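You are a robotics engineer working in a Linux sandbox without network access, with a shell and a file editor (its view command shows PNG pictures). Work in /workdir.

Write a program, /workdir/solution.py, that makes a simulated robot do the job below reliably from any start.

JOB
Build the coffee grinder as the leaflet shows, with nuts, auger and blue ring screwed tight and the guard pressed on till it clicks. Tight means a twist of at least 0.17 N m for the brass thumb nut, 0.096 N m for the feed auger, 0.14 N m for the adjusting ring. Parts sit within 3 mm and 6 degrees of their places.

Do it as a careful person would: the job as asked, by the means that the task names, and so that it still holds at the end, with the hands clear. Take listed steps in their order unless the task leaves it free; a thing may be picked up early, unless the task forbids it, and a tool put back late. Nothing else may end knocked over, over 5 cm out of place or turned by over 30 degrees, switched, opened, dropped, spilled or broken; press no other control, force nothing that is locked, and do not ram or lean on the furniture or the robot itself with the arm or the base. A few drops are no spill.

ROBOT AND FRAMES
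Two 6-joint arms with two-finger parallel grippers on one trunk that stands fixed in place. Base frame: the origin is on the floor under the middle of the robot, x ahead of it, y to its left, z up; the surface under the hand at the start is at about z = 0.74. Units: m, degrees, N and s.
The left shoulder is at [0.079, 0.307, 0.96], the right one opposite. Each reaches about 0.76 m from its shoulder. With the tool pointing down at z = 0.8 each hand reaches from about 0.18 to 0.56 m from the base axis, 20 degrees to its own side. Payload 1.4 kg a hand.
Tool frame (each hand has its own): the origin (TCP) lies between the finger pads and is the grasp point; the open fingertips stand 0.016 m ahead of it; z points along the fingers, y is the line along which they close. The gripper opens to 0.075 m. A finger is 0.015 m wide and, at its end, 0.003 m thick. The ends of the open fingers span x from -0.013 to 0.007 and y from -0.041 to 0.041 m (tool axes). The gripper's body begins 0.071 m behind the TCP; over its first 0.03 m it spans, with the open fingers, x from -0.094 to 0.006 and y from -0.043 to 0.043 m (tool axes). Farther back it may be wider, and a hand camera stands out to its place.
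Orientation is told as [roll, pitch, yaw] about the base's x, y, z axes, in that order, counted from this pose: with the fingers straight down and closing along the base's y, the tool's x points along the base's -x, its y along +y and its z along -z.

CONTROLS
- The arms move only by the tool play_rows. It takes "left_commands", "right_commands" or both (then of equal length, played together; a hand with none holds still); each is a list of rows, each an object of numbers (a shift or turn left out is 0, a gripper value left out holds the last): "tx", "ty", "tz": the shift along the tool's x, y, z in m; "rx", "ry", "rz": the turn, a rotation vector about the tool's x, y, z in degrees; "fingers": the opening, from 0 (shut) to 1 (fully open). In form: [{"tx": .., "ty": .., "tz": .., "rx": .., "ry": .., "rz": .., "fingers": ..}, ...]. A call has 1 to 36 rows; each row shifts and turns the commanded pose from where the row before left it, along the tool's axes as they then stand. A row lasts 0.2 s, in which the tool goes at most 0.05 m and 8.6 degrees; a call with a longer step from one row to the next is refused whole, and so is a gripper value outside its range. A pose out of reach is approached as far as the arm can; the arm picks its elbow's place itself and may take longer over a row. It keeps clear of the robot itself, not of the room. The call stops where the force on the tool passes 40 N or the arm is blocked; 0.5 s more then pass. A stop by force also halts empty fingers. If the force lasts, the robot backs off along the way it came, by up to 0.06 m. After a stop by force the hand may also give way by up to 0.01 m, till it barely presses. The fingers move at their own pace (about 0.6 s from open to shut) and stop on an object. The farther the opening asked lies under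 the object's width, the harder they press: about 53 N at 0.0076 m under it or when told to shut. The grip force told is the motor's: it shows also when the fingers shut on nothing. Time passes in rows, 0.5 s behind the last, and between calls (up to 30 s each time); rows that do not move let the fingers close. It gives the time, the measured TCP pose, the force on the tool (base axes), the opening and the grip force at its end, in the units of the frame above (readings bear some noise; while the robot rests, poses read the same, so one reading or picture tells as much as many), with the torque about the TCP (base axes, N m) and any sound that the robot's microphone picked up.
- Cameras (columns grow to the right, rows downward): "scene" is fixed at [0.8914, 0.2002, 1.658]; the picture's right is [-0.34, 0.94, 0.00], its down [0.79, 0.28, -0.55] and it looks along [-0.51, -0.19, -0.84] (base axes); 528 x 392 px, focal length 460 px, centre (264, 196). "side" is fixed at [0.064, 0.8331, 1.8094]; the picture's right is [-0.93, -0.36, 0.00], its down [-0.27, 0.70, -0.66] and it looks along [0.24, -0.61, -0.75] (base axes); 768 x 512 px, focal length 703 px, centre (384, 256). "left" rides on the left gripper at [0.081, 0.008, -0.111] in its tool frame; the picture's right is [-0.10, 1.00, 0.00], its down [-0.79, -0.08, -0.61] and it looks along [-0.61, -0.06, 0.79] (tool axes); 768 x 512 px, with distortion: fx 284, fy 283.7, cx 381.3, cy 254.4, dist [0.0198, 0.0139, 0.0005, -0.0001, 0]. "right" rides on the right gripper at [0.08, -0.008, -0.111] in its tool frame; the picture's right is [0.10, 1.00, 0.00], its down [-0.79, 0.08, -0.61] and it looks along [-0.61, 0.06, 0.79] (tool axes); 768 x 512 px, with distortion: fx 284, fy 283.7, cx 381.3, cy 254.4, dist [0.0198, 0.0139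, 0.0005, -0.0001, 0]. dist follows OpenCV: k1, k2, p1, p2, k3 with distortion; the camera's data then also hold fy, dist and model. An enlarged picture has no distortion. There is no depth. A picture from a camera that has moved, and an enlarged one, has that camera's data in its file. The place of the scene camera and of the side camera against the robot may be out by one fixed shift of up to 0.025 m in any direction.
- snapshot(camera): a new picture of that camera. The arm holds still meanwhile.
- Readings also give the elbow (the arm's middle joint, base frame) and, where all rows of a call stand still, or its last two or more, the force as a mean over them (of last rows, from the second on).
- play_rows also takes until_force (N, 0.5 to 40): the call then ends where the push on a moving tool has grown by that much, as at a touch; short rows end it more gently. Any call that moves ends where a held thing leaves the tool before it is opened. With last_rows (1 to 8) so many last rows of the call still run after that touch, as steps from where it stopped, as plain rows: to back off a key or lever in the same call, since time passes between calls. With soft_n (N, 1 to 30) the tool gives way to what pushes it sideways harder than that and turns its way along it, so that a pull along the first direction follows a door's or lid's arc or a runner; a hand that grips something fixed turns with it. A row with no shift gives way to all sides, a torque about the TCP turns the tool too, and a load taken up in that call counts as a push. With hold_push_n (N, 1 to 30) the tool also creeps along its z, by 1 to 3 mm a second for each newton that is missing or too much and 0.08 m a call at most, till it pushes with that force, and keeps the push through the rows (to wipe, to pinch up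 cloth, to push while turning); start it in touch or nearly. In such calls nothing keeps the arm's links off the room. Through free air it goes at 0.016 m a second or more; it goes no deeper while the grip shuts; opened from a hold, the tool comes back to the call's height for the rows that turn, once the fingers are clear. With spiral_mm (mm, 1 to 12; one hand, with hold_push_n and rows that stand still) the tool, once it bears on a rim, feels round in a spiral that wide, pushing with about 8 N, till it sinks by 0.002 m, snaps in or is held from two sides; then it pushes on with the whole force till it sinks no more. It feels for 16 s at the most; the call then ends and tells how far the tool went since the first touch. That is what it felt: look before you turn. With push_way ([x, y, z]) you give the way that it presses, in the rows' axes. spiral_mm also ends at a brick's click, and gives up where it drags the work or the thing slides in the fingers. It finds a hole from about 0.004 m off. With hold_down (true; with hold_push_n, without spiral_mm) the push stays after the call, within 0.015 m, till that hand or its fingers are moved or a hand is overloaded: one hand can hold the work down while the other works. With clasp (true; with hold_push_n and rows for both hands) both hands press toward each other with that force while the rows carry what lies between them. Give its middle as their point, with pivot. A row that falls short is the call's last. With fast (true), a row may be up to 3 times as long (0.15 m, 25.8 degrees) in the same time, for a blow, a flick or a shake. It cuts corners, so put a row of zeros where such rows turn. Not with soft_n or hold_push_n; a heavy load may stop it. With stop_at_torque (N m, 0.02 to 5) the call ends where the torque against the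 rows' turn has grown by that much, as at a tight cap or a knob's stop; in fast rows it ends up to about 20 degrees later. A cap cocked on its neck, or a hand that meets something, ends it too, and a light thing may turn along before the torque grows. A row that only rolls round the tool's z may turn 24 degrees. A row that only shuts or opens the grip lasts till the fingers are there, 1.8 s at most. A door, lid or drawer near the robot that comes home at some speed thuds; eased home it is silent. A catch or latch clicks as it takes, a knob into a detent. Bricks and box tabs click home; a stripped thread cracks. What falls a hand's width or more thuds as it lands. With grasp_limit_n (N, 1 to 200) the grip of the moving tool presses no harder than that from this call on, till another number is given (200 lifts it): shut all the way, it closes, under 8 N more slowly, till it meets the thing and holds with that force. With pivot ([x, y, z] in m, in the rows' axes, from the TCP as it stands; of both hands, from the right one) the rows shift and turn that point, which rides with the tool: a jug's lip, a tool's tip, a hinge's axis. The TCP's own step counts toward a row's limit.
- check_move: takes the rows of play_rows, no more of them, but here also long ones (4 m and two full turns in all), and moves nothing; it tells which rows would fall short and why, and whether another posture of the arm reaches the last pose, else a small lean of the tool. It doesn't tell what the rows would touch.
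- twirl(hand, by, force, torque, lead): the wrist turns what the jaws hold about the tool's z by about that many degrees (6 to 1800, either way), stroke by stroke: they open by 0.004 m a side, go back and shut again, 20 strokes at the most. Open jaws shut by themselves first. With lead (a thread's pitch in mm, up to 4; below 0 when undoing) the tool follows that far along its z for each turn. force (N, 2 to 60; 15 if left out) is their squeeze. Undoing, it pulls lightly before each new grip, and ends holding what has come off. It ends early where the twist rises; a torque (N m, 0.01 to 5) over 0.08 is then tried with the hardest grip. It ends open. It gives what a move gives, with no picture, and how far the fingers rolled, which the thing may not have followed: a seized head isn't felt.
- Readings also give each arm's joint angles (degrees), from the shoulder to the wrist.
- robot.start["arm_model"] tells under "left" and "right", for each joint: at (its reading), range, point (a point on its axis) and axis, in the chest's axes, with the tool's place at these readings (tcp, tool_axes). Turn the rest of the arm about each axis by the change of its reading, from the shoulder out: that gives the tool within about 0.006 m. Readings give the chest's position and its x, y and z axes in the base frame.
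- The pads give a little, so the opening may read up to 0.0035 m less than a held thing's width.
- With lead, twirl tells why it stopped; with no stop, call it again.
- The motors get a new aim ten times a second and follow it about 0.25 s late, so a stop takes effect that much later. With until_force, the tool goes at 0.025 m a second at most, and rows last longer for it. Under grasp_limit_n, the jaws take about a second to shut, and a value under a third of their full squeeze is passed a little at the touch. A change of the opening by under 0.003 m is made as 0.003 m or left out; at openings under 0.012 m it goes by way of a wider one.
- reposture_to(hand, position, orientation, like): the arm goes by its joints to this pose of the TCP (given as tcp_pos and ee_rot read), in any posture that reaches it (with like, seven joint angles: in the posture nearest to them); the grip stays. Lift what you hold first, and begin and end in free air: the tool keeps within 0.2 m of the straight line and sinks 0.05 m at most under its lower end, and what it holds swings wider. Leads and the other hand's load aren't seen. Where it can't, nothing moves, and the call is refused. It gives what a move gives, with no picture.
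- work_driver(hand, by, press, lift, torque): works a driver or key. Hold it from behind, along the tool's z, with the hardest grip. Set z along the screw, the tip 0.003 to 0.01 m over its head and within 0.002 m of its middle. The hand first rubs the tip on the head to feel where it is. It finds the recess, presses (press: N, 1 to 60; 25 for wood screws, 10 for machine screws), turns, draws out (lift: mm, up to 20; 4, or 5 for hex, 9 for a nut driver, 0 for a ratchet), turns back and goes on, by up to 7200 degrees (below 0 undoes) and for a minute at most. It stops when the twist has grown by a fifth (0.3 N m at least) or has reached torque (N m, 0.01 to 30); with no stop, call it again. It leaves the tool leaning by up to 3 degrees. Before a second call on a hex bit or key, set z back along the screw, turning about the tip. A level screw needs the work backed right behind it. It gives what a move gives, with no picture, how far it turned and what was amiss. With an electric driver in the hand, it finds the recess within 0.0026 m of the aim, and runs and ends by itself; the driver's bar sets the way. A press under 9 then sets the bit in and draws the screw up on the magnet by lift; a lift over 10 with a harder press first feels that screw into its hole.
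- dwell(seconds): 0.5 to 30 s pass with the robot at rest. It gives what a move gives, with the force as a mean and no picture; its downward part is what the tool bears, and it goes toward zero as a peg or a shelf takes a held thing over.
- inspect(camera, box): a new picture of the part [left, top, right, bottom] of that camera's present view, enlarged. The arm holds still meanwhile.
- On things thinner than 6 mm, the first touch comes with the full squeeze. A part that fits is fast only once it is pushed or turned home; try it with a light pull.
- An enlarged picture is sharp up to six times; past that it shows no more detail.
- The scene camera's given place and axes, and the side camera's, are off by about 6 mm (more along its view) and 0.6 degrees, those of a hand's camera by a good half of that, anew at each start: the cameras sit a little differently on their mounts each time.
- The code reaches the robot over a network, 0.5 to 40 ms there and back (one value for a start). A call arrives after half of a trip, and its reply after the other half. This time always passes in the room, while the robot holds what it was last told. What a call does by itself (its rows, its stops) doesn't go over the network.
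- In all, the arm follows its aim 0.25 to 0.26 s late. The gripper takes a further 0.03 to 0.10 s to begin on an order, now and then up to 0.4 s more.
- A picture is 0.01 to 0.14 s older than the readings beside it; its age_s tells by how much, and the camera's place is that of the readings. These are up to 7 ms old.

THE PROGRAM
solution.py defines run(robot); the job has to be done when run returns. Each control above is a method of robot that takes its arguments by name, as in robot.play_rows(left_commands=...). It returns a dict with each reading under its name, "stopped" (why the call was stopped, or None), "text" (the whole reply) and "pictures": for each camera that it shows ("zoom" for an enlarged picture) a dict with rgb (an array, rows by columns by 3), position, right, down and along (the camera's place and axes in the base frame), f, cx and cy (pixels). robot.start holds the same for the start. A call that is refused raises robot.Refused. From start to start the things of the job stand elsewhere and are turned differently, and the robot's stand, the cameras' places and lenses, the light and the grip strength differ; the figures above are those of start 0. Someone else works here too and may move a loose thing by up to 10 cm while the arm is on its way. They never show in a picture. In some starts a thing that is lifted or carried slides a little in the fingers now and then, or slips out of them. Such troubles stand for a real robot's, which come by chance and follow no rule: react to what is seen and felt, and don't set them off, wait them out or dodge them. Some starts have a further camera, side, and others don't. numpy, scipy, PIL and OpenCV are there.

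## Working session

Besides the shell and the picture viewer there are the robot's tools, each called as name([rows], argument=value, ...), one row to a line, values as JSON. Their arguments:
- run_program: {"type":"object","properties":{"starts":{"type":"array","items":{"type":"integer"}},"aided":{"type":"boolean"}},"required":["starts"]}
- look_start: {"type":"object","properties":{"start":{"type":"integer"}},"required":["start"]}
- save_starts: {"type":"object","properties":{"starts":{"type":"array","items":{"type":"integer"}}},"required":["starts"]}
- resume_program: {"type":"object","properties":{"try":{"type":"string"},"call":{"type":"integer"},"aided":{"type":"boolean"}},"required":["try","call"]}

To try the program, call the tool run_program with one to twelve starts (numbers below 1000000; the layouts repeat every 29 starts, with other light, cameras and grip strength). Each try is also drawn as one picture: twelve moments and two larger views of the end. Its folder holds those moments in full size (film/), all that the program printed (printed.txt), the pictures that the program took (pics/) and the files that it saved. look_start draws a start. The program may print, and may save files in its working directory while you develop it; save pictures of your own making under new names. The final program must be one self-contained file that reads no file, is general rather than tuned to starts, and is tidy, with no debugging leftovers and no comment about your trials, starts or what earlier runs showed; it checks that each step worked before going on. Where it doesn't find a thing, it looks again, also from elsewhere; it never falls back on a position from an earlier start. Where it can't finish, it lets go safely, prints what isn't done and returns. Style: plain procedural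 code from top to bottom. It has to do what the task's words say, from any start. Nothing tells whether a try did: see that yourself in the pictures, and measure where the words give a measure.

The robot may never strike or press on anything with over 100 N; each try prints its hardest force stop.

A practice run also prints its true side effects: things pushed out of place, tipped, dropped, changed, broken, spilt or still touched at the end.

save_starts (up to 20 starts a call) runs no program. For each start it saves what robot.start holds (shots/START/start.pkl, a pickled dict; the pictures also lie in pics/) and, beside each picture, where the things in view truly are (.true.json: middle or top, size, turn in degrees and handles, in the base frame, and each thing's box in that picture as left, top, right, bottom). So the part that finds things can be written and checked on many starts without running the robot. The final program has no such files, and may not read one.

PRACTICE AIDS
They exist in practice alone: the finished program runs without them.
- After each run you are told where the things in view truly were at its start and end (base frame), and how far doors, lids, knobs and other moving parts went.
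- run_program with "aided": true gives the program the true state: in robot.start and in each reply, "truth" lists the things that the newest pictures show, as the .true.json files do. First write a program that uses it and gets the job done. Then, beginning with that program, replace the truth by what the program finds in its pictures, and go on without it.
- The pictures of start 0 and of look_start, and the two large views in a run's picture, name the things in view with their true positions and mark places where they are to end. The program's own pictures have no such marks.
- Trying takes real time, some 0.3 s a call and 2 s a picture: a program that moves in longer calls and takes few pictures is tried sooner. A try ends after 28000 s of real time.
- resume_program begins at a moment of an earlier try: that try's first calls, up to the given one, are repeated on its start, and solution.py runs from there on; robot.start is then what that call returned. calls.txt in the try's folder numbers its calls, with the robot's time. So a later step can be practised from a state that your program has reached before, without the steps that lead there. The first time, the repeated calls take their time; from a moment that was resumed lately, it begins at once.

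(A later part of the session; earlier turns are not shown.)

run_program(starts=[58,60,61,64,65,67,71,74,79,82], aided=true)

```text
start 58: the program ran to its end; ended at 1729 s after 1090 calls; force stops 0; side effects: none; picture: runs/025_start58/film.png
truly, at the start (base frame, m): grinder base middle [0.524, 0.005, 0.779], turned -103.0 degrees; drive gear middle [0.329, 0.128, 0.755], turned 47.0 degrees; grinding chamber middle [0.521, 0.24, 0.772], turned -90.0 degrees; felt washer middle [0.431, 0.18, 0.757], turned -90.0 degrees; paddle wheel middle [0.421, 0.26, 0.759], turned -90.0 degrees; cone burr middle [0.308, 0.252, 0.757], turned 65.0 degrees; short spring middle [0.307, -0.367, 0.755], turned -58.0 degrees; short spring middle [0.386, -0.335, 0.755], turned 170.0 degrees; short spring middle [0.576, -0.291, 0.755], turned -106.0 degrees; burr carrier middle [0.536, -0.2, 0.759], turned -90.0 degrees; ring burr middle [0.402, 0.374, 0.76], turned -159.0 degrees; hopper gasket middle [0.416, -0.29, 0.753], turned -90.0 degrees; brass thumb nut middle [0.336, -0.145, 0.755], turned 131.0 degrees; brass thumb nut middle [0.285, -0.42, 0.747], turned 51.0 degrees; feed auger middle [0.489, 0.429, 0.749], turned -169.0 degrees; adjusting ring middle [0.437, -0.216, 0.756], turned -179.0 degrees
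truly, at the end (base frame, m): grinder base middle [0.358, 0.006, 0.779], turned -90.0 degrees; drive gear middle [0.358, 0.006, 0.767], turned 56.0 degrees; grinding chamber middle [0.353, 0.006, 0.792], turned -90.0 degrees; felt washer middle [0.358, 0.006, 0.778], turned -121.0 degrees; paddle wheel middle [0.358, 0.006, 0.785], turned -128.0 degrees; cone burr middle [0.358, 0.006, 0.798], turned 29.0 degrees; short spring middle [0.338, -0.027, 0.801], turned 0.0 degrees; short spring middle [0.395, 0.005, 0.801], turned -147.0 degrees; short spring middle [0.338, 0.039, 0.801], turned -50.0 degrees; burr carrier middle [0.366, 0.006, 0.806], turned -90.0 degrees; ring burr middle [0.357, 0.005, 0.81], turned 144.0 degrees; hopper gasket middle [0.356, 0.006, 0.83], turned -46.0 degrees; brass thumb nut middle [0.358, -0.062, 0.779], turned 114.0 degrees; brass thumb nut middle [0.359, 0.074, 0.779], turned 76.0 degrees; feed auger middle [0.358, 0.006, 0.818], turned 23.0 degrees; adjusting ring middle [0.357, 0.006, 0.822], turned -144.0 degrees
429 FAILED the right arm stopped: stopped in row 16 (right hand): the held thing left the tool; the commanded p @ send<follow<screw<fit_part
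Trying again: the right arm stopped: stopped in row 16 (right hand): the held thing left the tool; the commanded pose is now the measured one
1065 FAILED the left arm stopped: stopped in row 3 (left hand): the arm was blocked (hand on something outside); @ send<follow<glide<press<fit_part
Trying again: the left arm stopped: stopped in row 3 (left hand): the arm was blocked (hand on something outside); the commanded pose is now the measured one
The grinder is built.
1090 cpu 319 rss 252

start 60: the program ran to its end; ended at 911 s after 641 calls; force stops 0; side effects: none; picture: runs/025_start60/film.png
truly, at the start (base frame, m): grinder base middle [0.605, -0.014, 0.779], turned 15.0 degrees; drive gear middle [0.449, 0.129, 0.755], turned 16.0 degrees; grinding chamber middle [0.645, 0.256, 0.772], turned 87.0 degrees; felt washer middle [0.531, 0.18, 0.757], turned -90.0 degrees; paddle wheel middle [0.521, 0.26, 0.759], turned -90.0 degrees; cone burr middle [0.6, 0.129, 0.754], turned -61.0 degrees; short spring middle [0.393, -0.182, 0.755], turned -140.0 degrees; short spring middle [0.675, -0.264, 0.755], turned 67.0 degrees; short spring middle [0.424, -0.401, 0.755], turned -128.0 degrees; burr carrier middle [0.589, -0.183, 0.759], turned 85.0 degrees; ring burr middle [0.54, 0.377, 0.76], turned 35.0 degrees; hopper gasket middle [0.512, -0.29, 0.753], turned -84.0 degrees; brass thumb nut middle [0.485, -0.134, 0.751], turned 6.0 degrees; brass thumb nut middle [0.514, -0.408, 0.755], turned 49.0 degrees; feed auger middle [0.384, 0.317, 0.751], turned -179.0 degrees; adjusting ring middle [0.503, -0.195, 0.756], turned -84.0 degrees
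truly, at the end (base frame, m): grinder base middle [0.451, -0.02, 0.779], turned 0.0 degrees; drive gear middle [0.451, -0.021, 0.767], turned 27.0 degrees; grinding chamber middle [0.451, -0.025, 0.792], turned 0.0 degrees; felt washer middle [0.531, 0.18, 0.757], turned -90.0 degrees; paddle wheel middle [0.521, 0.26, 0.759], turned -90.0 degrees; cone burr middle [0.6, 0.129, 0.754], turned -61.0 degrees; short spring middle [0.393, -0.182, 0.755], turned -140.0 degrees; short spring middle [0.675, -0.264, 0.755], turned 67.0 degrees; short spring middle [0.424, -0.401, 0.755], turned -128.0 degrees; burr carrier middle [0.589, -0.183, 0.759], turned 85.0 degrees; ring burr middle [0.54, 0.377, 0.76], turned 35.0 degrees; hopper gasket middle [0.512, -0.29, 0.753], turned -84.0 degrees; brass thumb nut middle [0.51, -0.144, 0.76], turned 84.0 degrees; brass thumb nut middle [0.519, -0.02, 0.779], turned 70.0 degrees; feed auger middle [0.384, 0.317, 0.751], turned -179.0 degrees; adjusting ring middle [0.503, -0.195, 0.756], turned -84.0 degrees
83 FAILED the right arm stopped: stopped in row 5 (right hand): the held thing left the tool; the commanded po @ send<follow<travel<descend_to<set_down<stage<bring_base
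Trying again: the right arm stopped: stopped in row 5 (right hand): the held thing left the tool; the commanded pose is now the measured one
134 SEARCH brass thumb nut grinding chamber [638 266 769] t0 r0.63; finger guard [ 584 -346  760] t0 r0.67;
134 FAILED the brass thumb nut isn't where it was @ bring_base
Trying again: the brass thumb nut isn't where it was
423 FAILED the brass thumb nut doesn't screw down @ screw<fit_part
Trying again: the brass thumb nut doesn't screw down
633 FAILED no hand can bring the brass thumb nut to its place @ fetch<fit_part
Trying again: no hand can bring the brass thumb nut to its place
637 FAILED no hand can bring the brass thumb nut to its place @ fetch<fit_part
Trying again: no hand can bring the brass thumb nut to its place
641 FAILED no hand can bring the brass thumb nut to its place @ fetch<fit_part
Trying again: no hand can bring the brass thumb nut to its place
641 GAVE UP [3, 6]
641 cpu 222 rss 260

start 61: the program ran to its end; ended at 1235 s after 753 calls; force stops 0; side effects: none; picture: runs/025_start61/film.png
truly, at the start (base frame, m): grinder base middle [0.51, -0.004, 0.779], turned -134.0 degrees; drive gear middle [0.371, 0.196, 0.757], turned 48.0 degrees; grinding chamber middle [0.593, 0.246, 0.772], turned -93.0 degrees; felt washer middle [0.499, 0.191, 0.757], turned -93.0 degrees; paddle wheel middle [0.493, 0.271, 0.759], turned -93.0 degrees; cone burr middle [0.389, 0.318, 0.757], turned 24.0 degrees; short spring middle [0.335, -0.414, 0.745], turned -64.0 degrees; short spring middle [0.516, -0.393, 0.755], turned 143.0 degrees; short spring middle [0.337, -0.172, 0.745], turned -90.0 degrees; burr carrier middle [0.586, -0.2, 0.759], turned -90.0 degrees; ring burr middle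 [0.503, 0.366, 0.76], turned -93.0 degrees; hopper gasket middle [0.486, -0.285, 0.753], turned 114.0 degrees; brass thumb nut middle [0.417, -0.276, 0.755], turned -134.0 degrees; brass thumb nut middle [0.619, -0.399, 0.755], turned -82.0 degrees; feed auger middle [0.599, 0.395, 0.759], turned 23.0 degrees; adjusting ring middle [0.466, -0.195, 0.756], turned -90.0 degrees
truly, at the end (base frame, m): grinder base middle [0.4, 0.003, 0.779], turned -127.0 degrees; drive gear middle [0.4, 0.003, 0.767], turned 31.0 degrees; grinding chamber middle [0.397, 0.005, 0.792], turned -127.0 degrees; felt washer middle [0.4, 0.003, 0.778], turned -116.0 degrees; paddle wheel middle [0.4, 0.003, 0.785], turned -129.0 degrees; cone burr middle [0.399, 0.003, 0.798], turned -15.0 degrees; short spring middle [0.335, -0.414, 0.745], turned -64.0 degrees; short spring middle [0.43, -0.021, 0.801], turned -172.0 degrees; short spring middle [0.405, 0.04, 0.801], turned 12.0 degrees; burr carrier middle [0.586, -0.2, 0.759], turned -90.0 degrees; ring burr middle [0.503, 0.366, 0.76], turned -93.0 degrees; hopper gasket middle [0.486, -0.285, 0.753], turned 115.0 degrees; brass thumb nut middle [0.358, -0.051, 0.779], turned -126.0 degrees; brass thumb nut middle [0.441, 0.057, 0.779], turned -44.0 degrees; feed auger middle [0.4, 0.003, 0.818], turned -26.0 degrees; adjusting ring middle [0.466, -0.195, 0.756], turned -90.0 degrees
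687 FAILED no hand can bring the short spring to its place @ fetch<fit_part
Trying again: no hand can bring the short spring to its place
745 FAILED no hand can bring the short spring to its place @ fetch<fit_part
Trying again: no hand can bring the short spring to its place
749 FAILED no hand can bring the short spring to its place @ fetch<fit_part
Trying again: no hand can bring the short spring to its place
753 FAILED no hand can bring the short spring to its place @ fetch<fit_part
Trying again: no hand can bring the short spring to its place
753 GAVE UP [3, 4]
753 cpu 252 rss 260

start 64: the program ran to its end; ended at 1962 s after 1220 calls; force stops 0; side effects: none; picture: runs/025_start64/film.png
truly, at the start (base frame, m): grinder base middle [0.637, 0.057, 0.779], turned -175.0 degrees; drive gear middle [0.397, 0.264, 0.757], turned 83.0 degrees; grinding chamber middle [0.621, 0.29, 0.772], turned -90.0 degrees; felt washer middle [0.531, 0.23, 0.757], turned -90.0 degrees; paddle wheel middle [0.521, 0.31, 0.759], turned -90.0 degrees; cone burr middle [0.401, 0.472, 0.753], turned 81.0 degrees; short spring middle [0.389, -0.336, 0.747], turned -64.0 degrees; short spring middle [0.431, -0.231, 0.755], turned 111.0 degrees; short spring middle [0.385, -0.369, 0.747], turned 70.0 degrees; burr carrier middle [0.636, -0.15, 0.759], turned -90.0 degrees; ring burr middle [0.525, 0.389, 0.76], turned 167.0 degrees; hopper gasket middle [0.612, -0.243, 0.753], turned 135.0 degrees; brass thumb nut middle [0.471, -0.169, 0.755], turned -172.0 degrees; brass thumb nut middle [0.387, -0.239, 0.749], turned 132.0 degrees; feed auger middle [0.417, 0.162, 0.749], turned -162.0 degrees; adjusting ring middle [0.535, -0.128, 0.756], turned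 103.0 degrees
truly, at the end (base frame, m): grinder base middle [0.452, 0.074, 0.779], turned -136.0 degrees; drive gear middle [0.452, 0.074, 0.767], turned 48.0 degrees; grinding chamber middle [0.448, 0.078, 0.792], turned -136.0 degrees; felt washer middle [0.452, 0.074, 0.778], turned -101.0 degrees; paddle wheel middle [0.452, 0.073, 0.785], turned -112.0 degrees; cone burr middle [0.452, 0.074, 0.798], turned -23.0 degrees; short spring middle [0.414, 0.065, 0.801], turned -14.0 degrees; short spring middle [0.479, 0.047, 0.801], turned -177.0 degrees; short spring middle [0.462, 0.111, 0.801], turned 117.0 degrees; burr carrier middle [0.455, 0.083, 0.806], turned -16.0 degrees; ring burr middle [0.452, 0.074, 0.81], turned 126.0 degrees; hopper gasket middle [0.452, 0.074, 0.83], turned 164.0 degrees; brass thumb nut middle [0.403, 0.027, 0.779], turned -174.0 degrees; brass thumb nut middle [0.501, 0.121, 0.779], turned 158.0 degrees; feed auger middle [0.452, 0.074, 0.818], turned -145.0 degrees; adjusting ring middle [0.452, 0.074, 0.822], turned 132.0 degrees
93 SEARCH cone burr grinding chamber [639 262 771] t0 r0.59; finger guard [ 490 -346  761] t0 r0.71;
93 FAILED the cone burr isn't where it was @ bring_base
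Trying again: the cone burr isn't where it was
894 SEARCH short spring short spring [ 371 -349  746] t2 r0.51; finger guard [ 490 -345  761] t0 r0.63;
1195 FAILED the left arm stopped: stopped in row 3 (left hand): the arm was blocked (hand on something outside); @ send<follow<glide<press<fit_part
Trying again: the left arm stopped: stopped in row 3 (left hand): the arm was blocked (hand on something outside); the commanded pose is now the measured one
The grinder is built.
1220 cpu 422 rss 279

start 65: the program ran to its end; ended at 1943 s after 1264 calls; force stops 0; side effects: none; picture: runs/025_start65/film.png
truly, at the start (base frame, m): grinder base middle [0.51, 0.004, 0.779], turned -91.0 degrees; drive gear middle [0.375, 0.235, 0.757], turned 126.0 degrees; grinding chamber middle [0.572, 0.24, 0.772], turned -90.0 degrees; felt washer middle [0.481, 0.18, 0.757], turned -90.0 degrees; paddle wheel middle [0.471, 0.26, 0.759], turned -90.0 degrees; cone burr middle [0.476, 0.145, 0.757], turned 55.0 degrees; short spring middle [0.381, -0.391, 0.755], turned -153.0 degrees; short spring middle [0.394, -0.144, 0.755], turned 177.0 degrees; short spring middle [0.336, -0.197, 0.747], turned -16.0 degrees; burr carrier middle [0.586, -0.2, 0.759], turned -90.0 degrees; ring burr middle [0.584, 0.365, 0.76], turned 50.0 degrees; hopper gasket middle [0.466, -0.29, 0.753], turned -90.0 degrees; brass thumb nut middle [0.457, -0.394, 0.755], turned -123.0 degrees; brass thumb nut middle [0.339, -0.262, 0.751], turned 132.0 degrees; feed auger middle [0.442, 0.421, 0.751], turned 144.0 degrees; adjusting ring middle [0.466, -0.195, 0.756], turned -90.0 degrees
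truly, at the end (base frame, m): grinder base middle [0.406, 0.011, 0.779], turned -78.0 degrees; drive gear middle [0.406, 0.011, 0.767], turned 97.0 degrees; grinding chamber middle [0.401, 0.01, 0.792], turned -78.0 degrees; felt washer middle [0.406, 0.011, 0.778], turned -53.0 degrees; paddle wheel middle [0.406, 0.011, 0.785], turned -122.0 degrees; cone burr middle [0.406, 0.011, 0.798], turned 64.0 degrees; short spring middle [0.38, 0.039, 0.801], turned -48.0 degrees; short spring middle [0.442, 0.019, 0.801], turned -165.0 degrees; short spring middle [0.393, -0.025, 0.801], turned 27.0 degrees; burr carrier middle [0.415, 0.013, 0.806], turned -78.0 degrees; ring burr middle [0.405, 0.012, 0.81], turned -15.0 degrees; hopper gasket middle [0.405, 0.01, 0.83], turned -35.0 degrees; brass thumb nut middle [0.391, 0.078, 0.779], turned -91.0 degrees; brass thumb nut middle [0.42, -0.055, 0.779], turned -177.0 degrees; feed auger middle [0.406, 0.011, 0.818], turned 31.0 degrees; adjusting ring middle [0.405, 0.011, 0.822], turned -62.0 degrees
453 FAILED the right arm stopped: stopped in row 19 (right hand): the held thing left the tool; the commanded p @ send<follow<screw<fit_part
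Trying again: the right arm stopped: stopped in row 19 (right hand): the held thing left the tool; the commanded pose is now the measured one
805 SEARCH short spring finger guard [ 580 -345  760] t0 r0.59; burr carrier [ 581 -193  759] t0 r0.54;
971 FAILED the ring burr doesn't go onto its place @ enter<put_on<fit_part
Trying again: the ring burr doesn't go onto its place
1219 FAILED the left arm stopped: stopped in row 3 (left hand): the arm was blocked (hand on something outside); @ send<follow<glide<press<fit_part
Trying again: the left arm stopped: stopped in row 3 (left hand): the arm was blocked (hand on something outside); the commanded pose is now the measured one
1239 FAILED the left arm stopped: stopped in row 3 (left hand): the arm was blocked (hand on something outside); @ send<follow<glide<press<fit_part
Trying again: the left arm stopped: stopped in row 3 (left hand): the arm was blocked (hand on something outside); the commanded pose is now the measured one
The grinder is built.
1264 cpu 381 rss 280

start 67: the program ran to its end; ended at 2647 s after 1768 calls; force stops 0; side effects: none; picture: runs/025_start67/film.png
truly, at the start (base frame, m): grinder base middle [0.511, 0.036, 0.779], turned -9.0 degrees; drive gear middle [0.394, 0.182, 0.757], turned -35.0 degrees; grinding chamber middle [0.592, 0.296, 0.772], turned -85.0 degrees; felt washer middle [0.508, 0.228, 0.757], turned -85.0 degrees; paddle wheel middle [0.491, 0.307, 0.759], turned -85.0 degrees; cone burr middle [0.507, 0.178, 0.754], turned -175.0 degrees; short spring middle [0.531, -0.333, 0.755], turned -41.0 degrees; short spring middle [0.648, -0.304, 0.747], turned 12.0 degrees; short spring middle [0.644, -0.132, 0.747], turned -22.0 degrees; burr carrier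 middle [0.576, -0.143, 0.759], turned -95.0 degrees; ring burr middle [0.553, 0.422, 0.76], turned -5.0 degrees; hopper gasket middle [0.474, -0.201, 0.753], turned -172.0 degrees; brass thumb nut middle [0.33, -0.123, 0.751], turned -68.0 degrees; brass thumb nut middle [0.414, -0.334, 0.755], turned 180.0 degrees; feed auger middle [0.369, 0.288, 0.759], turned -158.0 degrees; adjusting ring middle [0.457, -0.128, 0.756], turned -95.0 degrees
truly, at the end (base frame, m): grinder base middle [0.511, 0.036, 0.779], turned -9.0 degrees; drive gear middle [0.511, 0.036, 0.767], turned -47.0 degrees; grinding chamber middle [0.51, 0.031, 0.792], turned -8.0 degrees; felt washer middle [0.511, 0.036, 0.778], turned -106.0 degrees; paddle wheel middle [0.511, 0.036, 0.785], turned -120.0 degrees; cone burr middle [0.511, 0.036, 0.798], turned -125.0 degrees; short spring middle [0.789, -0.366, 0.745], turned 115.0 degrees; short spring middle [0.475, 0.022, 0.801], turned 31.0 degrees; burr carrier middle [0.576, -0.143, 0.759], turned -95.0 degrees; ring burr middle [0.553, 0.422, 0.76], turned -5.0 degrees; hopper gasket middle [0.474, -0.201, 0.753], turned -172.0 degrees; brass thumb nut middle [0.444, 0.046, 0.779], turned -144.0 degrees; brass thumb nut middle [0.578, 0.026, 0.779], turned -166.0 degrees; feed auger middle [0.511, 0.036, 0.818], turned 170.0 degrees; adjusting ring middle [0.457, -0.128, 0.756], turned -95.0 degrees; finger guard middle [0.546, -0.261, 0.76], turned -95.0 degrees
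358 FAILED the brass thumb nut doesn't screw down @ screw<fit_part
Trying again: the brass thumb nut doesn't screw down
524 FAILED the right arm stopped: stopped in row 3 (right hand): the arm was blocked (hand on something outside @ send<follow<rise<withdraw<recover
Trying again: the right arm stopped: stopped in row 3 (right hand): the arm was blocked (hand on something outside); the commanded pose is now the measured one
574 SEARCH brass thumb nut finger guard [ 524 -271  761] t0 r0.67; burr carrier [ 546 -153  759] t0 r0.57;
1086 FAILED the feed auger doesn't screw down @ screw<fit_part
Trying again: the feed auger doesn't screw down
1168 FAILED no hand can bring the short spring to its place @ fetch<fit_part
Trying again: no hand can bring the short spring to its place
1239 FAILED the fingers missed the short spring @ take<fetch<fit_part
Trying again: the fingers missed the short spring
1342 SEARCH short spring short spring [495 212 751] t97 r0.44; finger guard [ 524 -270  760] t0 r0.65;
1388 SEARCH short spring finger guard [ 524 -271  760] t0 r0.66; burr carrier [ 546 -153  758] t0 r0.58;
1434 SEARCH short spring short spring [478 306 752] t90 r0.37; finger guard [ 525 -270  762] t0 r0.64;
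1480 SEARCH short spring finger guard [ 525 -271  760] t0 r0.68; burr carrier [ 546 -153  759] t0 r0.62;
1484 FAILED no hand can bring the short spring to its place @ fetch<fit_part
Trying again: no hand can bring the short spring to its place
1530 SEARCH short spring short spring [ 527 -160  750] t103 r0.39; finger guard [ 524 -271  761] t0 r0.71;
1576 SEARCH short spring finger guard [ 525 -271  760] t0 r0.68; burr carrier [ 546 -152  758] t0 r0.63;
1622 SEARCH short spring short spring [ 526 -186  755] t6 r0.35; finger guard [ 524 -271  762] t0 r0.71;
1668 SEARCH short spring finger guard [ 525 -271  760] t0 r0.66; burr carrier [ 547 -153  759] t0 r0.63;
1672 FAILED no hand can bring the short spring to its place @ fetch<fit_part
Trying again: no hand can bring the short spring to its place
1718 SEARCH short spring short spring [397 325 751] t89 r0.36; finger guard [ 525 -271  760] t0 r0.65;
1764 SEARCH short spring finger guard [ 524 -270  761] t0 r0.67; burr carrier [ 546 -153  759] t0 r0.58;
1768 FAILED no hand can bring the short spring to its place @ fetch<fit_part
Trying again: no hand can bring the short spring to its place
1768 GAVE UP [3, 7]
1768 cpu 490 rss 279

start 71: the program ran to its end; ended at 278 s after 156 calls; force stops 0; side effects: none; picture: runs/025_start71/film.png
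truly, at the start (base frame, m): grinder base middle [0.464, 0.116, 0.779], turned 178.0 degrees; drive gear middle [0.351, 0.294, 0.757], turned 159.0 degrees; grinding chamber middle [0.545, 0.432, 0.772], turned -173.0 degrees; felt washer middle [0.432, 0.34, 0.757], turned -89.0 degrees; paddle wheel middle [0.42, 0.419, 0.759], turned -89.0 degrees; cone burr middle [0.299, 0.471, 0.757], turned 168.0 degrees; short spring middle [0.353, -0.218, 0.755], turned 166.0 degrees; short spring middle [0.347, 0.024, 0.745], turned 179.0 degrees; short spring middle [0.366, -0.184, 0.755], turned 149.0 degrees; burr carrier middle [0.536, -0.05, 0.759], turned -90.0 degrees; ring burr middle [0.422, 0.514, 0.76], turned -89.0 degrees; hopper gasket middle [0.416, -0.14, 0.753], turned -90.0 degrees; brass thumb nut middle [0.285, -0.116, 0.752], turned 63.0 degrees; brass thumb nut middle [0.306, 0.019, 0.75], turned 163.0 degrees; feed auger middle [0.547, 0.521, 0.759], turned 175.0 degrees; adjusting ring middle [0.424, -0.023, 0.756], turned 75.0 degrees
truly, at the end (base frame, m): grinder base middle [0.464, 0.116, 0.779], turned 178.0 degrees; drive gear middle [0.464, 0.116, 0.767], turned 170.0 degrees; grinding chamber middle [0.464, 0.121, 0.793], turned 178.0 degrees; felt washer middle [0.432, 0.34, 0.757], turned -89.0 degrees; paddle wheel middle [0.42, 0.419, 0.759], turned -89.0 degrees; cone burr middle [0.299, 0.471, 0.757], turned 168.0 degrees; short spring middle [0.353, -0.218, 0.755], turned 166.0 degrees; short spring middle [0.347, 0.024, 0.745], turned 179.0 degrees; short spring middle [0.366, -0.184, 0.755], turned 149.0 degrees; burr carrier middle [0.536, -0.05, 0.759], turned -90.0 degrees; ring burr middle [0.422, 0.514, 0.76], turned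 -89.0 degrees; hopper gasket middle [0.416, -0.14, 0.753], turned -90.0 degrees; brass thumb nut middle [0.285, -0.116, 0.752], turned 63.0 degrees; brass thumb nut middle [0.292, 0.044, 0.747], turned 133.0 degrees; feed auger middle [0.547, 0.521, 0.759], turned 175.0 degrees; adjusting ring middle [0.424, -0.023, 0.756], turned 75.0 degrees
The left arm keeps its last command: it found no way there; nothing moved
149 FAILED the left arm stopped: out of reach @ send<follow<travel<views_round<study<locate<fetch<fit_part
Trying again: the left arm stopped: out of reach
The left arm keeps its last command: it found no way there; nothing moved
151 FAILED the left arm stopped: out of reach @ send<follow<travel<views_round<study<locate<fetch<fit_part
Trying again: the left arm stopped: out of reach
The left arm keeps its last command: it found no way there; nothing moved
153 FAILED the left arm stopped: out of reach @ send<follow<travel<views_round<study<locate<fetch<fit_part
Trying again: the left arm stopped: out of reach
153 GAVE UP [3, 3]
153 cpu 131 rss 257

start 74: the program ran to its end; ended at 2015 s after 1319 calls; force stops 0; side effects: none; picture: runs/025_start74/film.png
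truly, at the start (base frame, m): grinder base middle [0.528, 0.102, 0.779], turned -80.0 degrees; drive gear middle [0.373, 0.32, 0.757], turned 170.0 degrees; grinding chamber middle [0.585, 0.333, 0.772], turned -95.0 degrees; felt washer middle [0.489, 0.281, 0.757], turned -95.0 degrees; paddle wheel middle [0.486, 0.362, 0.759], turned -95.0 degrees; cone burr middle [0.591, 0.508, 0.755], turned 33.0 degrees; short spring middle [0.427, -0.24, 0.755], turned -120.0 degrees; short spring middle [0.408, -0.173, 0.755], turned 55.0 degrees; short spring middle [0.422, -0.298, 0.755], turned -34.0 degrees; burr carrier middle [0.585, -0.084, 0.759], turned -88.0 degrees; ring burr middle [0.499, 0.456, 0.76], turned -95.0 degrees; hopper gasket middle [0.467, -0.163, 0.753], turned -107.0 degrees; brass thumb nut middle [0.335, -0.043, 0.749], turned -78.0 degrees; brass thumb nut middle [0.332, -0.095, 0.752], turned -78.0 degrees; feed auger middle [0.336, 0.472, 0.751], turned 158.0 degrees; adjusting ring middle [0.45, -0.066, 0.756], turned 149.0 degrees
truly, at the end (base frame, m): grinder base middle [0.403, 0.11, 0.779], turned -68.0 degrees; drive gear middle [0.402, 0.11, 0.767], turned 138.0 degrees; grinding chamber middle [0.398, 0.109, 0.792], turned -68.0 degrees; paddle wheel middle [0.403, 0.11, 0.785], turned -118.0 degrees; cone burr middle [0.403, 0.11, 0.798], turned -43.0 degrees; short spring middle [0.372, 0.134, 0.801], turned -83.0 degrees; short spring middle [0.437, 0.125, 0.801], turned 112.0 degrees; short spring middle [0.397, 0.072, 0.801], turned 14.0 degrees; burr carrier middle [0.394, 0.116, 0.806], turned 52.0 degrees; ring burr middle [0.402, 0.111, 0.81], turned -139.0 degrees; hopper gasket middle [0.402, 0.111, 0.83],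 turned -61.0 degrees; brass thumb nut middle [0.428, 0.047, 0.779], turned -162.0 degrees; brass thumb nut middle [0.377, 0.173, 0.779], turned 21.0 degrees; feed auger middle [0.403, 0.11, 0.818], turned 83.0 degrees; adjusting ring middle [0.402, 0.11, 0.822], turned 163.0 degrees; finger guard middle [0.402, 0.11, 0.842], turned 98.0 degrees
704 FAILED the feed auger doesn't go onto its place @ enter<put_on<fit_part
Trying again: the feed auger doesn't go onto its place
The grinder is built.
1319 cpu 413 rss 257

start 79: the program ran to its end; ended at 705 s after 427 calls; force stops 0; side effects: none; picture: runs/025_start79/film.png
truly, at the start (base frame, m): grinder base middle [0.546, 0.041, 0.779], turned 2.0 degrees; drive gear middle [0.397, 0.231, 0.757], turned -133.0 degrees; grinding chamber middle [0.645, 0.266, 0.772], turned -61.0 degrees; felt washer middle [0.531, 0.23, 0.757], turned -90.0 degrees; paddle wheel middle [0.521, 0.31, 0.759], turned -90.0 degrees; cone burr middle [0.494, 0.181, 0.754], turned 95.0 degrees; short spring middle [0.416, -0.339, 0.755], turned -180.0 degrees; short spring middle [0.456, -0.137, 0.755], turned -80.0 degrees; short spring middle [0.417, -0.096, 0.755], turned -129.0 degrees; burr carrier middle [0.636, -0.15, 0.759], turned -90.0 degrees; ring burr middle [0.6, 0.426, 0.76], turned 95.0 degrees; hopper gasket middle [0.516, -0.24, 0.753], turned -90.0 degrees; brass thumb nut middle [0.388, -0.249, 0.751], turned -28.0 degrees; brass thumb nut middle [0.524, -0.373, 0.752], turned 7.0 degrees; feed auger middle [0.382, 0.433, 0.749], turned -87.0 degrees; adjusting ring middle [0.512, -0.164, 0.756], turned -1.0 degrees
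truly, at the end (base frame, m): grinder base middle [0.448, 0.05, 0.779], turned -4.0 degrees; drive gear middle [0.448, 0.05, 0.767], turned -163.0 degrees; grinding chamber middle [0.448, 0.046, 0.792], turned -3.0 degrees; felt washer middle [0.531, 0.23, 0.757], turned -90.0 degrees; paddle wheel middle [0.521, 0.31, 0.759], turned -90.0 degrees; cone burr middle [0.415, 0.385, 0.757], turned 179.0 degrees; short spring middle [0.416, -0.339, 0.755], turned -180.0 degrees; short spring middle [0.456, -0.137, 0.755], turned -80.0 degrees; short spring middle [0.417, -0.096, 0.755], turned -129.0 degrees; burr carrier middle [0.636, -0.15, 0.759], turned -90.0 degrees; ring burr middle [0.6, 0.426, 0.76], turned 95.0 degrees; hopper gasket middle [0.516, -0.24, 0.753], turned -90.0 degrees; brass thumb nut middle [0.516, 0.046, 0.779], turned -66.0 degrees; brass thumb nut middle [0.524, -0.373, 0.752], turned 7.0 degrees; feed auger middle [0.382, 0.433, 0.749], turned -87.0 degrees; adjusting ring middle [0.512, -0.164, 0.756], turned -1.0 degrees
181 FAILED no hand can bring the brass thumb nut to its place @ fetch<fit_part
Trying again: no hand can bring the brass thumb nut to its place
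419 FAILED no hand can bring the brass thumb nut to its place @ fetch<fit_part
Trying again: no hand can bring the brass thumb nut to its place
423 FAILED no hand can bring the brass thumb nut to its place @ fetch<fit_part
Trying again: no hand can bring the brass thumb nut to its place
427 FAILED no hand can bring the brass thumb nut to its place @ fetch<fit_part
Trying again: no hand can bring the brass thumb nut to its place
427 GAVE UP [3, 4]
427 cpu 188 rss 258

start 82: the program ran to its end; ended at 890 s after 514 calls; force stops 0; side effects: none; picture: runs/025_start82/film.png
truly, at the start (base frame, m): grinder base middle [0.519, 0.005, 0.779], turned 65.0 degrees; drive gear middle [0.342, 0.355, 0.757], turned 165.0 degrees; grinding chamber middle [0.522, 0.24, 0.772], turned -90.0 degrees; felt washer middle [0.431, 0.18, 0.757], turned -90.0 degrees; paddle wheel middle [0.421, 0.26, 0.759], turned -90.0 degrees; cone burr middle [0.284, 0.277, 0.753], turned -55.0 degrees; short spring middle [0.315, -0.145, 0.755], turned -85.0 degrees; short spring middle [0.551, -0.37, 0.755], turned -159.0 degrees; short spring middle [0.557, -0.259, 0.755], turned 19.0 degrees; burr carrier middle [0.538, -0.183, 0.759], turned -46.0 degrees; ring burr middle [0.431, 0.339, 0.76], turned -86.0 degrees; hopper gasket middle [0.416, -0.29, 0.753], turned -90.0 degrees; brass thumb nut middle [0.391, -0.349, 0.755], turned -97.0 degrees; brass thumb nut middle [0.309, -0.325, 0.755], turned -104.0 degrees; feed auger middle [0.563, 0.347, 0.759], turned -179.0 degrees; adjusting ring middle [0.416, -0.195, 0.756], turned -90.0 degrees
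truly, at the end (base frame, m): grinder base middle [0.375, -0.005, 0.779], turned 28.0 degrees; drive gear middle [0.374, -0.006, 0.767], turned 112.0 degrees; grinding chamber middle [0.376, -0.01, 0.792], turned 27.0 degrees; felt washer middle [0.374, -0.005, 0.778], turned -116.0 degrees; paddle wheel middle [0.375, -0.005, 0.785], turned -126.0 degrees; cone burr middle [0.284, 0.277, 0.753], turned -55.0 degrees; short spring middle [0.315, -0.145, 0.755], turned -85.0 degrees; short spring middle [0.551, -0.37, 0.755], turned -159.0 degrees; short spring middle [0.557, -0.259, 0.755], turned 19.0 degrees; burr carrier middle [0.538, -0.183, 0.759], turned -47.0 degrees; ring burr middle [0.431, 0.339, 0.76], turned -86.0 degrees; hopper gasket middle [0.416, -0.29, 0.753], turned -90.0 degrees; brass thumb nut middle [0.314, -0.037, 0.779], turned -68.0 degrees; brass thumb nut middle [0.435, 0.026, 0.779], turned -83.0 degrees; feed auger middle [0.563, 0.347, 0.759], turned -179.0 degrees; adjusting ring middle [0.416, -0.195, 0.756], turned -90.0 degrees
496 FAILED the left arm stopped: out of reach @ send<follow<descend_to<take<fetch<fit_part
Trying again: the left arm stopped: out of reach
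505 FAILED the left arm stopped: out of reach @ send<follow<descend_to<take<fetch<fit_part
Trying again: the left arm stopped: out of reach
514 FAILED the left arm stopped: out of reach @ send<follow<descend_to<take<fetch<fit_part
Trying again: the left arm stopped: out of reach
514 GAVE UP [3, 3]
514 cpu 207 rss 290
```

```bash
cd /workdir; for s in 58 60 61 64 65 67 71 74 79 82; do tail -1 runs/025_start$s/log.txt; done; grep -h '!!\|NEW KEYS' runs/025_start58/log.txt | cut -c1-330; for s in 58 74; do grep -A22 'press finger' runs/025_start$s/log.txt | grep 'push\|!!\|seated\|press' | cut -c1-170; done
```

```text
1090 t1729 r4110 cpu 319 rss 252
641 t911 r2167 cpu 222 rss 260
753 t1235 r2971 cpu 252 rss 260
1220 t1962 r4511 cpu 422 rss 279
1264 t1943 r4608 cpu 381 rss 280
1768 t2647 r5106 cpu 490 rss 279
153 t278 r776 cpu 131 rss 257
1319 t2015 r4898 cpu 413 rss 257
427 t705 r1829 cpu 188 rss 258
514 t890 r2299 cpu 207 rss 290
1 t0 r2 NEW KEYS {'right_torque': [-0.01, 0.0, -0.01], 'right_elbow': [0.1209, -0.286, 1.2211], 'left_torque': [-0.01, 0.01, 0.0], 'right_wrist_force': [0.6, -0.7, 0.2], 'left_joint angles': [-21.4, 6.3, 0.0, 96.9, 76.7, 90.3, -21.1], 'left_ee_rot': [0.3, 0.1, 0.3], 'left_tcp_pos': [0.2961, 0.4104, 0.9845], 'right_opening': 0.07
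3 t2 r5 NEW KEYS {"right joints allow a turn about the tool's z of": [160.0, -90.0]}
3 t2 r5   !! None right joints allow a turn about the tool's z of: [160.0, -90.0]
4 t4 r6 NEW KEYS {"left joints allow a turn about the tool's z of": [90.0, -160.0]}
4 t4 r6   !! None left joints allow a turn about the tool's z of: [90.0, -160.0]
58 t106 r405 NEW KEYS {'right_mean force': [0.17, -0.03, -0.05], 'left_mean force': [-0.12, -0.14, 1.44]}
246 t443 r1096 NEW KEYS {'stopped in row 21 (left hand)': 'the torque grew by the amount asked; the commanded pose is now the measured one'}
246 t443 r1096   !! stopped in row 21 (left hand): the torque grew by the amount asked; the commanded pose is now the measured one left joints allow a turn about the tool's z of: [20.0, -210.0] stopped in row 21 (left hand): the torque grew by the amount asked; the commanded pose is now the measured one
290 t513 r1298 NEW KEYS {'stopped in row 4 (left hand)': 'the torque grew by the amount asked; the commanded pose is now the measured one'}
290 t513 r1298   !! stopped in row 4 (left hand): the torque grew by the amount asked; the commanded pose is now the measured one left joints allow a turn about the tool's z of: [220.0, -20.0] stopped in row 4 (left hand): the torque grew by the amount asked; the commanded pose is now the measured one
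427 t764 r1836 NEW KEYS {'stopped in row 16 (right hand)': 'the held thing left the tool; the commanded pose is now the measured one'}
427 t764 r1836   !! stopped in row 16 (right hand): the held thing left the tool; the commanded pose is now the measured one right joints allow a turn about the tool's z of: [60.0, -180.0] stopped in row 16 (right hand): the held thing left the tool; the commanded pose is now the measured one
428 t768 r1838 NEW KEYS {'stopped (right hand)': 'the held thing left the tool; the commanded pose is now the measured one'}
428 t768 r1838   !! stopped (right hand): the held thing left the tool; the commanded pose is now the measured one stopped (right hand): the held thing left the tool; the commanded pose is now the measured one
447 t802 r1902 NEW KEYS {'stopped in row 4 (right hand)': 'the torque grew by the amount asked; the commanded pose is now the measured one'}
447 t802 r1902   !! stopped in row 4 (right hand): the torque grew by the amount asked; the commanded pose is now the measured one right joints allow a turn about the tool's z of: [50.0, -10.0] stopped in row 4 (right hand): the torque grew by the amount asked; the commanded pose is now the measured one
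660 t1138 r2656 NEW KEYS {'stopped in row 10 (left hand)': 'the torque grew by the amount asked; the commanded pose is now the measured one'}
660 t1138 r2656   !! stopped in row 10 (left hand): the torque grew by the amount asked; the commanded pose is now the measured one left joints allow a turn about the tool's z of: [160.0, -80.0] stopped in row 10 (left hand): the torque grew by the amount asked; the commanded pose is now the measured one
904 t1492 r3420   !! stopped in row 4 (left hand): the torque grew by the amount asked; the commanded pose is now the measured one left joints allow a turn about the tool's z of: [230.0, -10.0] stopped in row 4 (left hand): the torque grew by the amount asked; the commanded pose is now the measured one
943 t1529 r3603 NEW KEYS {'stopped in row 7 (left hand)': 'the torque grew by the amount asked; the commanded pose is now the measured one'}
943 t1529 r3603   !! stopped in row 7 (left hand): the torque grew by the amount asked; the commanded pose is now the measured one left joints allow a turn about the tool's z of: [190.0, -40.0] stopped in row 7 (left hand): the torque grew by the amount asked; the commanded pose is now the measured one
1059 t1686 r3999 NEW KEYS {'heard': 'snap'}
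1059 t1686 r3999   !! None left joints allow a turn about the tool's z of: [120.0, -120.0] heard: snap
1063 t1690 r4018 NEW KEYS {'stopped in row 3 (left hand)': 'the arm was blocked (hand on something outside); the commanded pose is now the measured one', 'stops so far': 1}
1063 t1690 r4018   !! stopped in row 3 (left hand): the arm was blocked (hand on something outside); the commanded pose is now the measured one left joints allow a turn about the tool's z of: [120.0, -120.0] stops so far: 1 stopped in row 3 (left hand): the arm was blocked (hand on something outside); the commanded pose is now t
1045 t1660 r3944 press finger guard l lean 10
1051 t1673 r3957  seated finger guard h 1.7 sc 0.49 [0.49 0.55] [ 0.7 -0.6  2.3] tilt 0.8 spin 120.1 
1055 t1682 r3974   push [-0. -0. -5.] F [-0.1 -0.5  2.7] T [-0.03 -0.01  0.01] open 46.0 grip 0 off [ 0.6 -0.7  1. ] [-0.15 -0.17 -0.03] z 118.0
1056 t1683 r3983   push [ -0.   -0.  -10.5] F [-1.7  0.6  6. ] T [ 0.01 -0.01 -0.06] open 46.0 grip 0 off [ 0.2 -0.3 -0. ] [-0.04 -0.04 -0.03] z 117.0
1057 t1685 r3987   push [ -0.  -0. -16.] F [ 1.1 -1.1 12.1] T [ 0.02  0.03 -0.02] open 46.0 grip 0 off [ 0.1 -0.2  0.5] [-0.04 -0.04 -0.03] z 116.5
1058 t1686 r3993   push [ -0.   -0.  -21.5] F [ 0.1 -1.2 14.9] T [ 0.04  0.06 -0.02] open 46.0 grip 0 off [-0.2  0.1 -0.1] [-0.03 -0.03 -0.03] z 115.3
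1059 t1686 r3999   !! None left joints allow a turn about the tool's z of: [120.0, -120.0] heard: snap
1059 t1687 r3999   push [ -0.  -0. -27.] F [ 0.4 -1.3 17.9] T [0.   0.1  0.01] open 46.0 grip 0 off [ 0.1 -0.2 -0.3] [-0.14 -0.16 -0.03] z 114.0
1060 t1688 r4003   push [ -0.   -0.  -32.5] F [ 1.1 -0.5 23.9] T [0.06 0.07 0.  ] open 46.0 grip 0 off [-1.7  1.3 -1.7] [ 0.09  0.1  -0.04] z 111.4
1061 t1689 r4008   push [ -0.  -0. -38.] F [ 0.1  0.9 27.2] T [ 0.04  0.03 -0.01] open 46.0 grip 0 off [-2.2  1.6 -1.2] [ 0.36  0.43 -0.05] z 109.2
1062 t1690 r4012   push [ -0.   -0.  -43.5] F [ 0.9 -0.3 30.6] T [ 0.03  0.08 -0.02] open 46.0 grip 0 off [-3.2  1.9 -2. ] [ 0.34  0.41 -0.11] z 106.2
1063 t1690 r4018   !! stopped in row 3 (left hand): the arm was blocked (hand on something outside); the commanded pose is now the measured one left joints allow a turn a
1065 t1693 r4028 FAILED the left arm stopped: stopped in row 3 (left hand): the arm was blocked (hand on something outside); the commanded pose is now the measured one @ 
1068 t1696 r4032 press finger guard l lean 10
1072 t1699 r4038  seated finger guard h 0.3 sc 0.51 [0.5  0.56] [ 0.7 -0.7  0.9] tilt 0.8 spin 120.1 
1076 t1708 r4056   push [-0. -0. -5.] F [0.7 0.  4.8] T [ 0.02  0.03 -0.01] open 46.0 grip 0 off [-0.4  1.2  0. ] [ 0.15  0.06 -0.03] z 116.0
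1077 t1709 r4064   push [ -0.   -0.  -10.5] F [ 1.  -0.3  9.3] T [-0.02  0.03  0.02] open 46.0 grip 0 off [-0.5  1.3  0.3] [ 0.1   0.01 -0.03] z 115.3
1078 t1710 r4070   push [ -0.  -0. -16.] F [ 1.5 -1.  14.5] T [-0.04  0.11  0.01] open 46.0 grip 0 off [-0.8  1.5  0.5] [ 0.15  0.07 -0.03] z 114.9
1079 t1711 r4074   push [ -0.   -0.  -21.5] F [ 1.5 -0.8 18. ] T [-0.01  0.1   0.02] open 46.0 grip 0 off [-1.   1.7  0.3] [ 0.17  0.09 -0.03] z 114.2
1080 t1713 r4078   push [ -0.  -0. -27.] F [-1.1  0.7 20.4] T [-0.04  0.11  0.02] open 46.0 grip 0 off [-1.2  1.9  0.3] [ 0.33  0.27 -0.02] z 113.5
1081 t1714 r4082   push [ -0.   -0.  -32.5] F [ 0.3  0.4 23.3] T [-0.02  0.13 -0.02] open 46.0 grip 0 off [-2.5  3.1 -1. ] [ 0.34  0.28 -0.02] z 111.6
1082 t1715 r4086   push [ -0.  -0. -38.] F [-0.3  0.  28.4] T [-0.04  0.17 -0.02] open 46.0 grip 0 off [-3.1  3.6 -1.7] [ 0.6   0.57 -0.02] z 108.8
1083 t1716 r4090   push [ -0.   -0.  -43.5] F [ 0.4  0.4 31.1] T [-0.05  0.11  0.  ] open 46.0 grip 0 off [-3.5  4.1 -1.3] [ 0.79  0.75 -0.02] z 106.5
1088 t1720 r4103  seated finger guard h 0.4 sc 0.47 [0.51 0.56] [ 0.6 -0.7  0.9] tilt 0.8 spin 120.1 
1292 t1970 r4751 press finger guard l lean 10
1298 t1983 r4765  seated finger guard h 1.2 sc 0.47 [0.49 0.56] [-0.6 -0.7  1.8] tilt 0.7 spin -119.9 
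1304 t1994 r4811   push [-0. -0. -5.] F [ 0.6 -1.6  3.1] T [ 0.01 -0.04  0.01] open 45.6 grip 0 off [ 1.7 -1.2  1. ] [-0.41 -0.37 -0.14] z 119.3
1305 t1995 r4820   push [ -0.   -0.  -10.5] F [ 1.  -1.6  5.6] T [ 0.   -0.02 -0.01] open 45.6 grip 0 off [ 1.5 -0.9  0.8] [-0.34 -0.34 -0.13] z 119.1
1306 t1996 r4828   push [ -0.  -0. -16.] F [ 0.  -0.5 10.4] T [ 0.01 -0.03 -0.01] open 45.6 grip 0 off [ 1.3 -0.8  0.5] [-0.32 -0.3  -0.13] z 118.6
1307 t1997 r4834   push [ -0.   -0.  -21.5] F [ 1.5 -1.4 14.6] T [0.   0.02 0.04] open 45.6 grip 0 off [ 1.  -0.8  0.5] [-0.3  -0.29 -0.15] z 118.1
1308 t1998 r4841   push [ -0.  -0. -27.] F [ 0.8 -0.4 17.7] T [-0.04  0.03 -0.02] open 45.6 grip 0 off [ 0.8 -0.4  0.6] [-0.17 -0.22 -0.14] z 117.7
1309 t1998 r4848   !! None left joints allow a turn about the tool's z of: [120.0, -120.0] heard: snap
1309 t1999 r4848   push [ -0.   -0.  -32.5] F [ 0.9 -1.  23.1] T [0.03 0.02 0.  ] open 45.6 grip 0 off [-0.8  0.5 -2.2] [-0.14 -0.16 -0.14] z 114.6
1310 t2000 r4855   push [ -0.  -0. -38.] F [ 0.  -0.6 28.3] T [0.   0.01 0.  ] open 45.6 grip 0 off [-1.9  1.1 -2.3] [ 0.18  0.44 -0.13] z 111.2
1311 t2002 r4862   push [ -0.   -0.  -43.5] F [-1.2  0.  30.7] T [ 0.03  0.   -0.05] open 45.6 grip 0 off [-2.4  0.5 -0.1] [ 0.08  0.23 -0.25] z 110.2
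1312 t2003 r4870   push [ -0.  -0. -49.] F [-0.6 -0.4 37.4] T [ 0.01  0.   -0.01] open 45.6 grip 0 off [-2.7  0.6  0.8] [ 0.11  0.28 -0.25] z 109.9
1317 t2006 r4889  seated finger guard h 0.1 sc 0.47 [0.5  0.57] [-0.6 -1.   0.7] tilt 1.0 spin -119.9 
```

```bash
cd /workdir; cat > dev/lg.sh <<'E'
#!/bin/bash
# lg.sh run from to [width]
awk -v a=$2 -v b=$3 '$1+0>=a && $1+0<=b' /workdir/runs/*$1*/log.txt | grep -v 'NEW KEYS' | sed -E "s/(left|right) joints allow a turn about the tool's z of: \[[^]]*\]//; s/the commanded pose is now the measured one//g; s/ t[0-9]+ r[0-9]+ / /; s/  +/ /g; s/-0\. /0 /g; s/0\. /0 /g" | cut -c1-${4:-190}
E
chmod +x dev/lg.sh; dev/lg.sh 025_start71 128 149 330; dev/lg.sh 025_start82 484 496 330
```

```text
133 settle 0 moves from [ 0.6 -0.5 -0.5] to 0.5 [ 0.6 -0.5 -0.5] [-0.13 -0.15 0 ]
134 settle 0 moves from [ 0.2 -0.8 -0.7] to 0.7 [ 0.2 -0.8 -0.7] [-0.34 0.01 -0.01]
135 shut F [0.3 0.5 0.5] T [-0.03 0.01 -0.02] open 23.8 grip 19
140 settle 0 moves from [ 1. 1.3 -0.7] to 0.4 [ 1. 1.3 -0.7] [ 0.35 -0.27 0.01]
142 let go at z 0.7 F [-0.1 -0.2 2.1] T [-0.04 0.01 0.01] open 23.5 grip 19
148 !! None left hand out of reach, approached as far as the arm can: row 4 (row 4: the arm would meet the robot's body; short by 0.001 m and 3.0 degrees) 
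149 FAILED the left arm stopped: out of reach @ send<follow<travel<views_round<study<locate<fetch<fit_part
484 seated paddle wheel h -0.0 sc 0.55 [0.58 0.63] [ 0.3 -0.1 0 ] tilt 0.3 spin -0.0 | TRUE [0 0.] z 41-49 tilt 0 yaw -154
484 CHECKPOINT paddle wheel cpu 202
491 study cone burr 0.46 moved [ 3.9 0.2 -0.9] at [299.1 265.8 754.2] tilt 18
491 take cone burr l c3.6 [l23 r0 y9]->[l4 r0 y0] stop 0 w34 g[ 0 0 17.] to [373 -21 805]
494 !! None left hand out of reach, approached as far as the arm can: row 2 (row 2: the arm would meet the robot's body; short by 0.007 m and 0.0 degrees) 
496 FAILED the left arm stopped: out of reach @ send<follow<descend_to<take<fetch<fit_part
```

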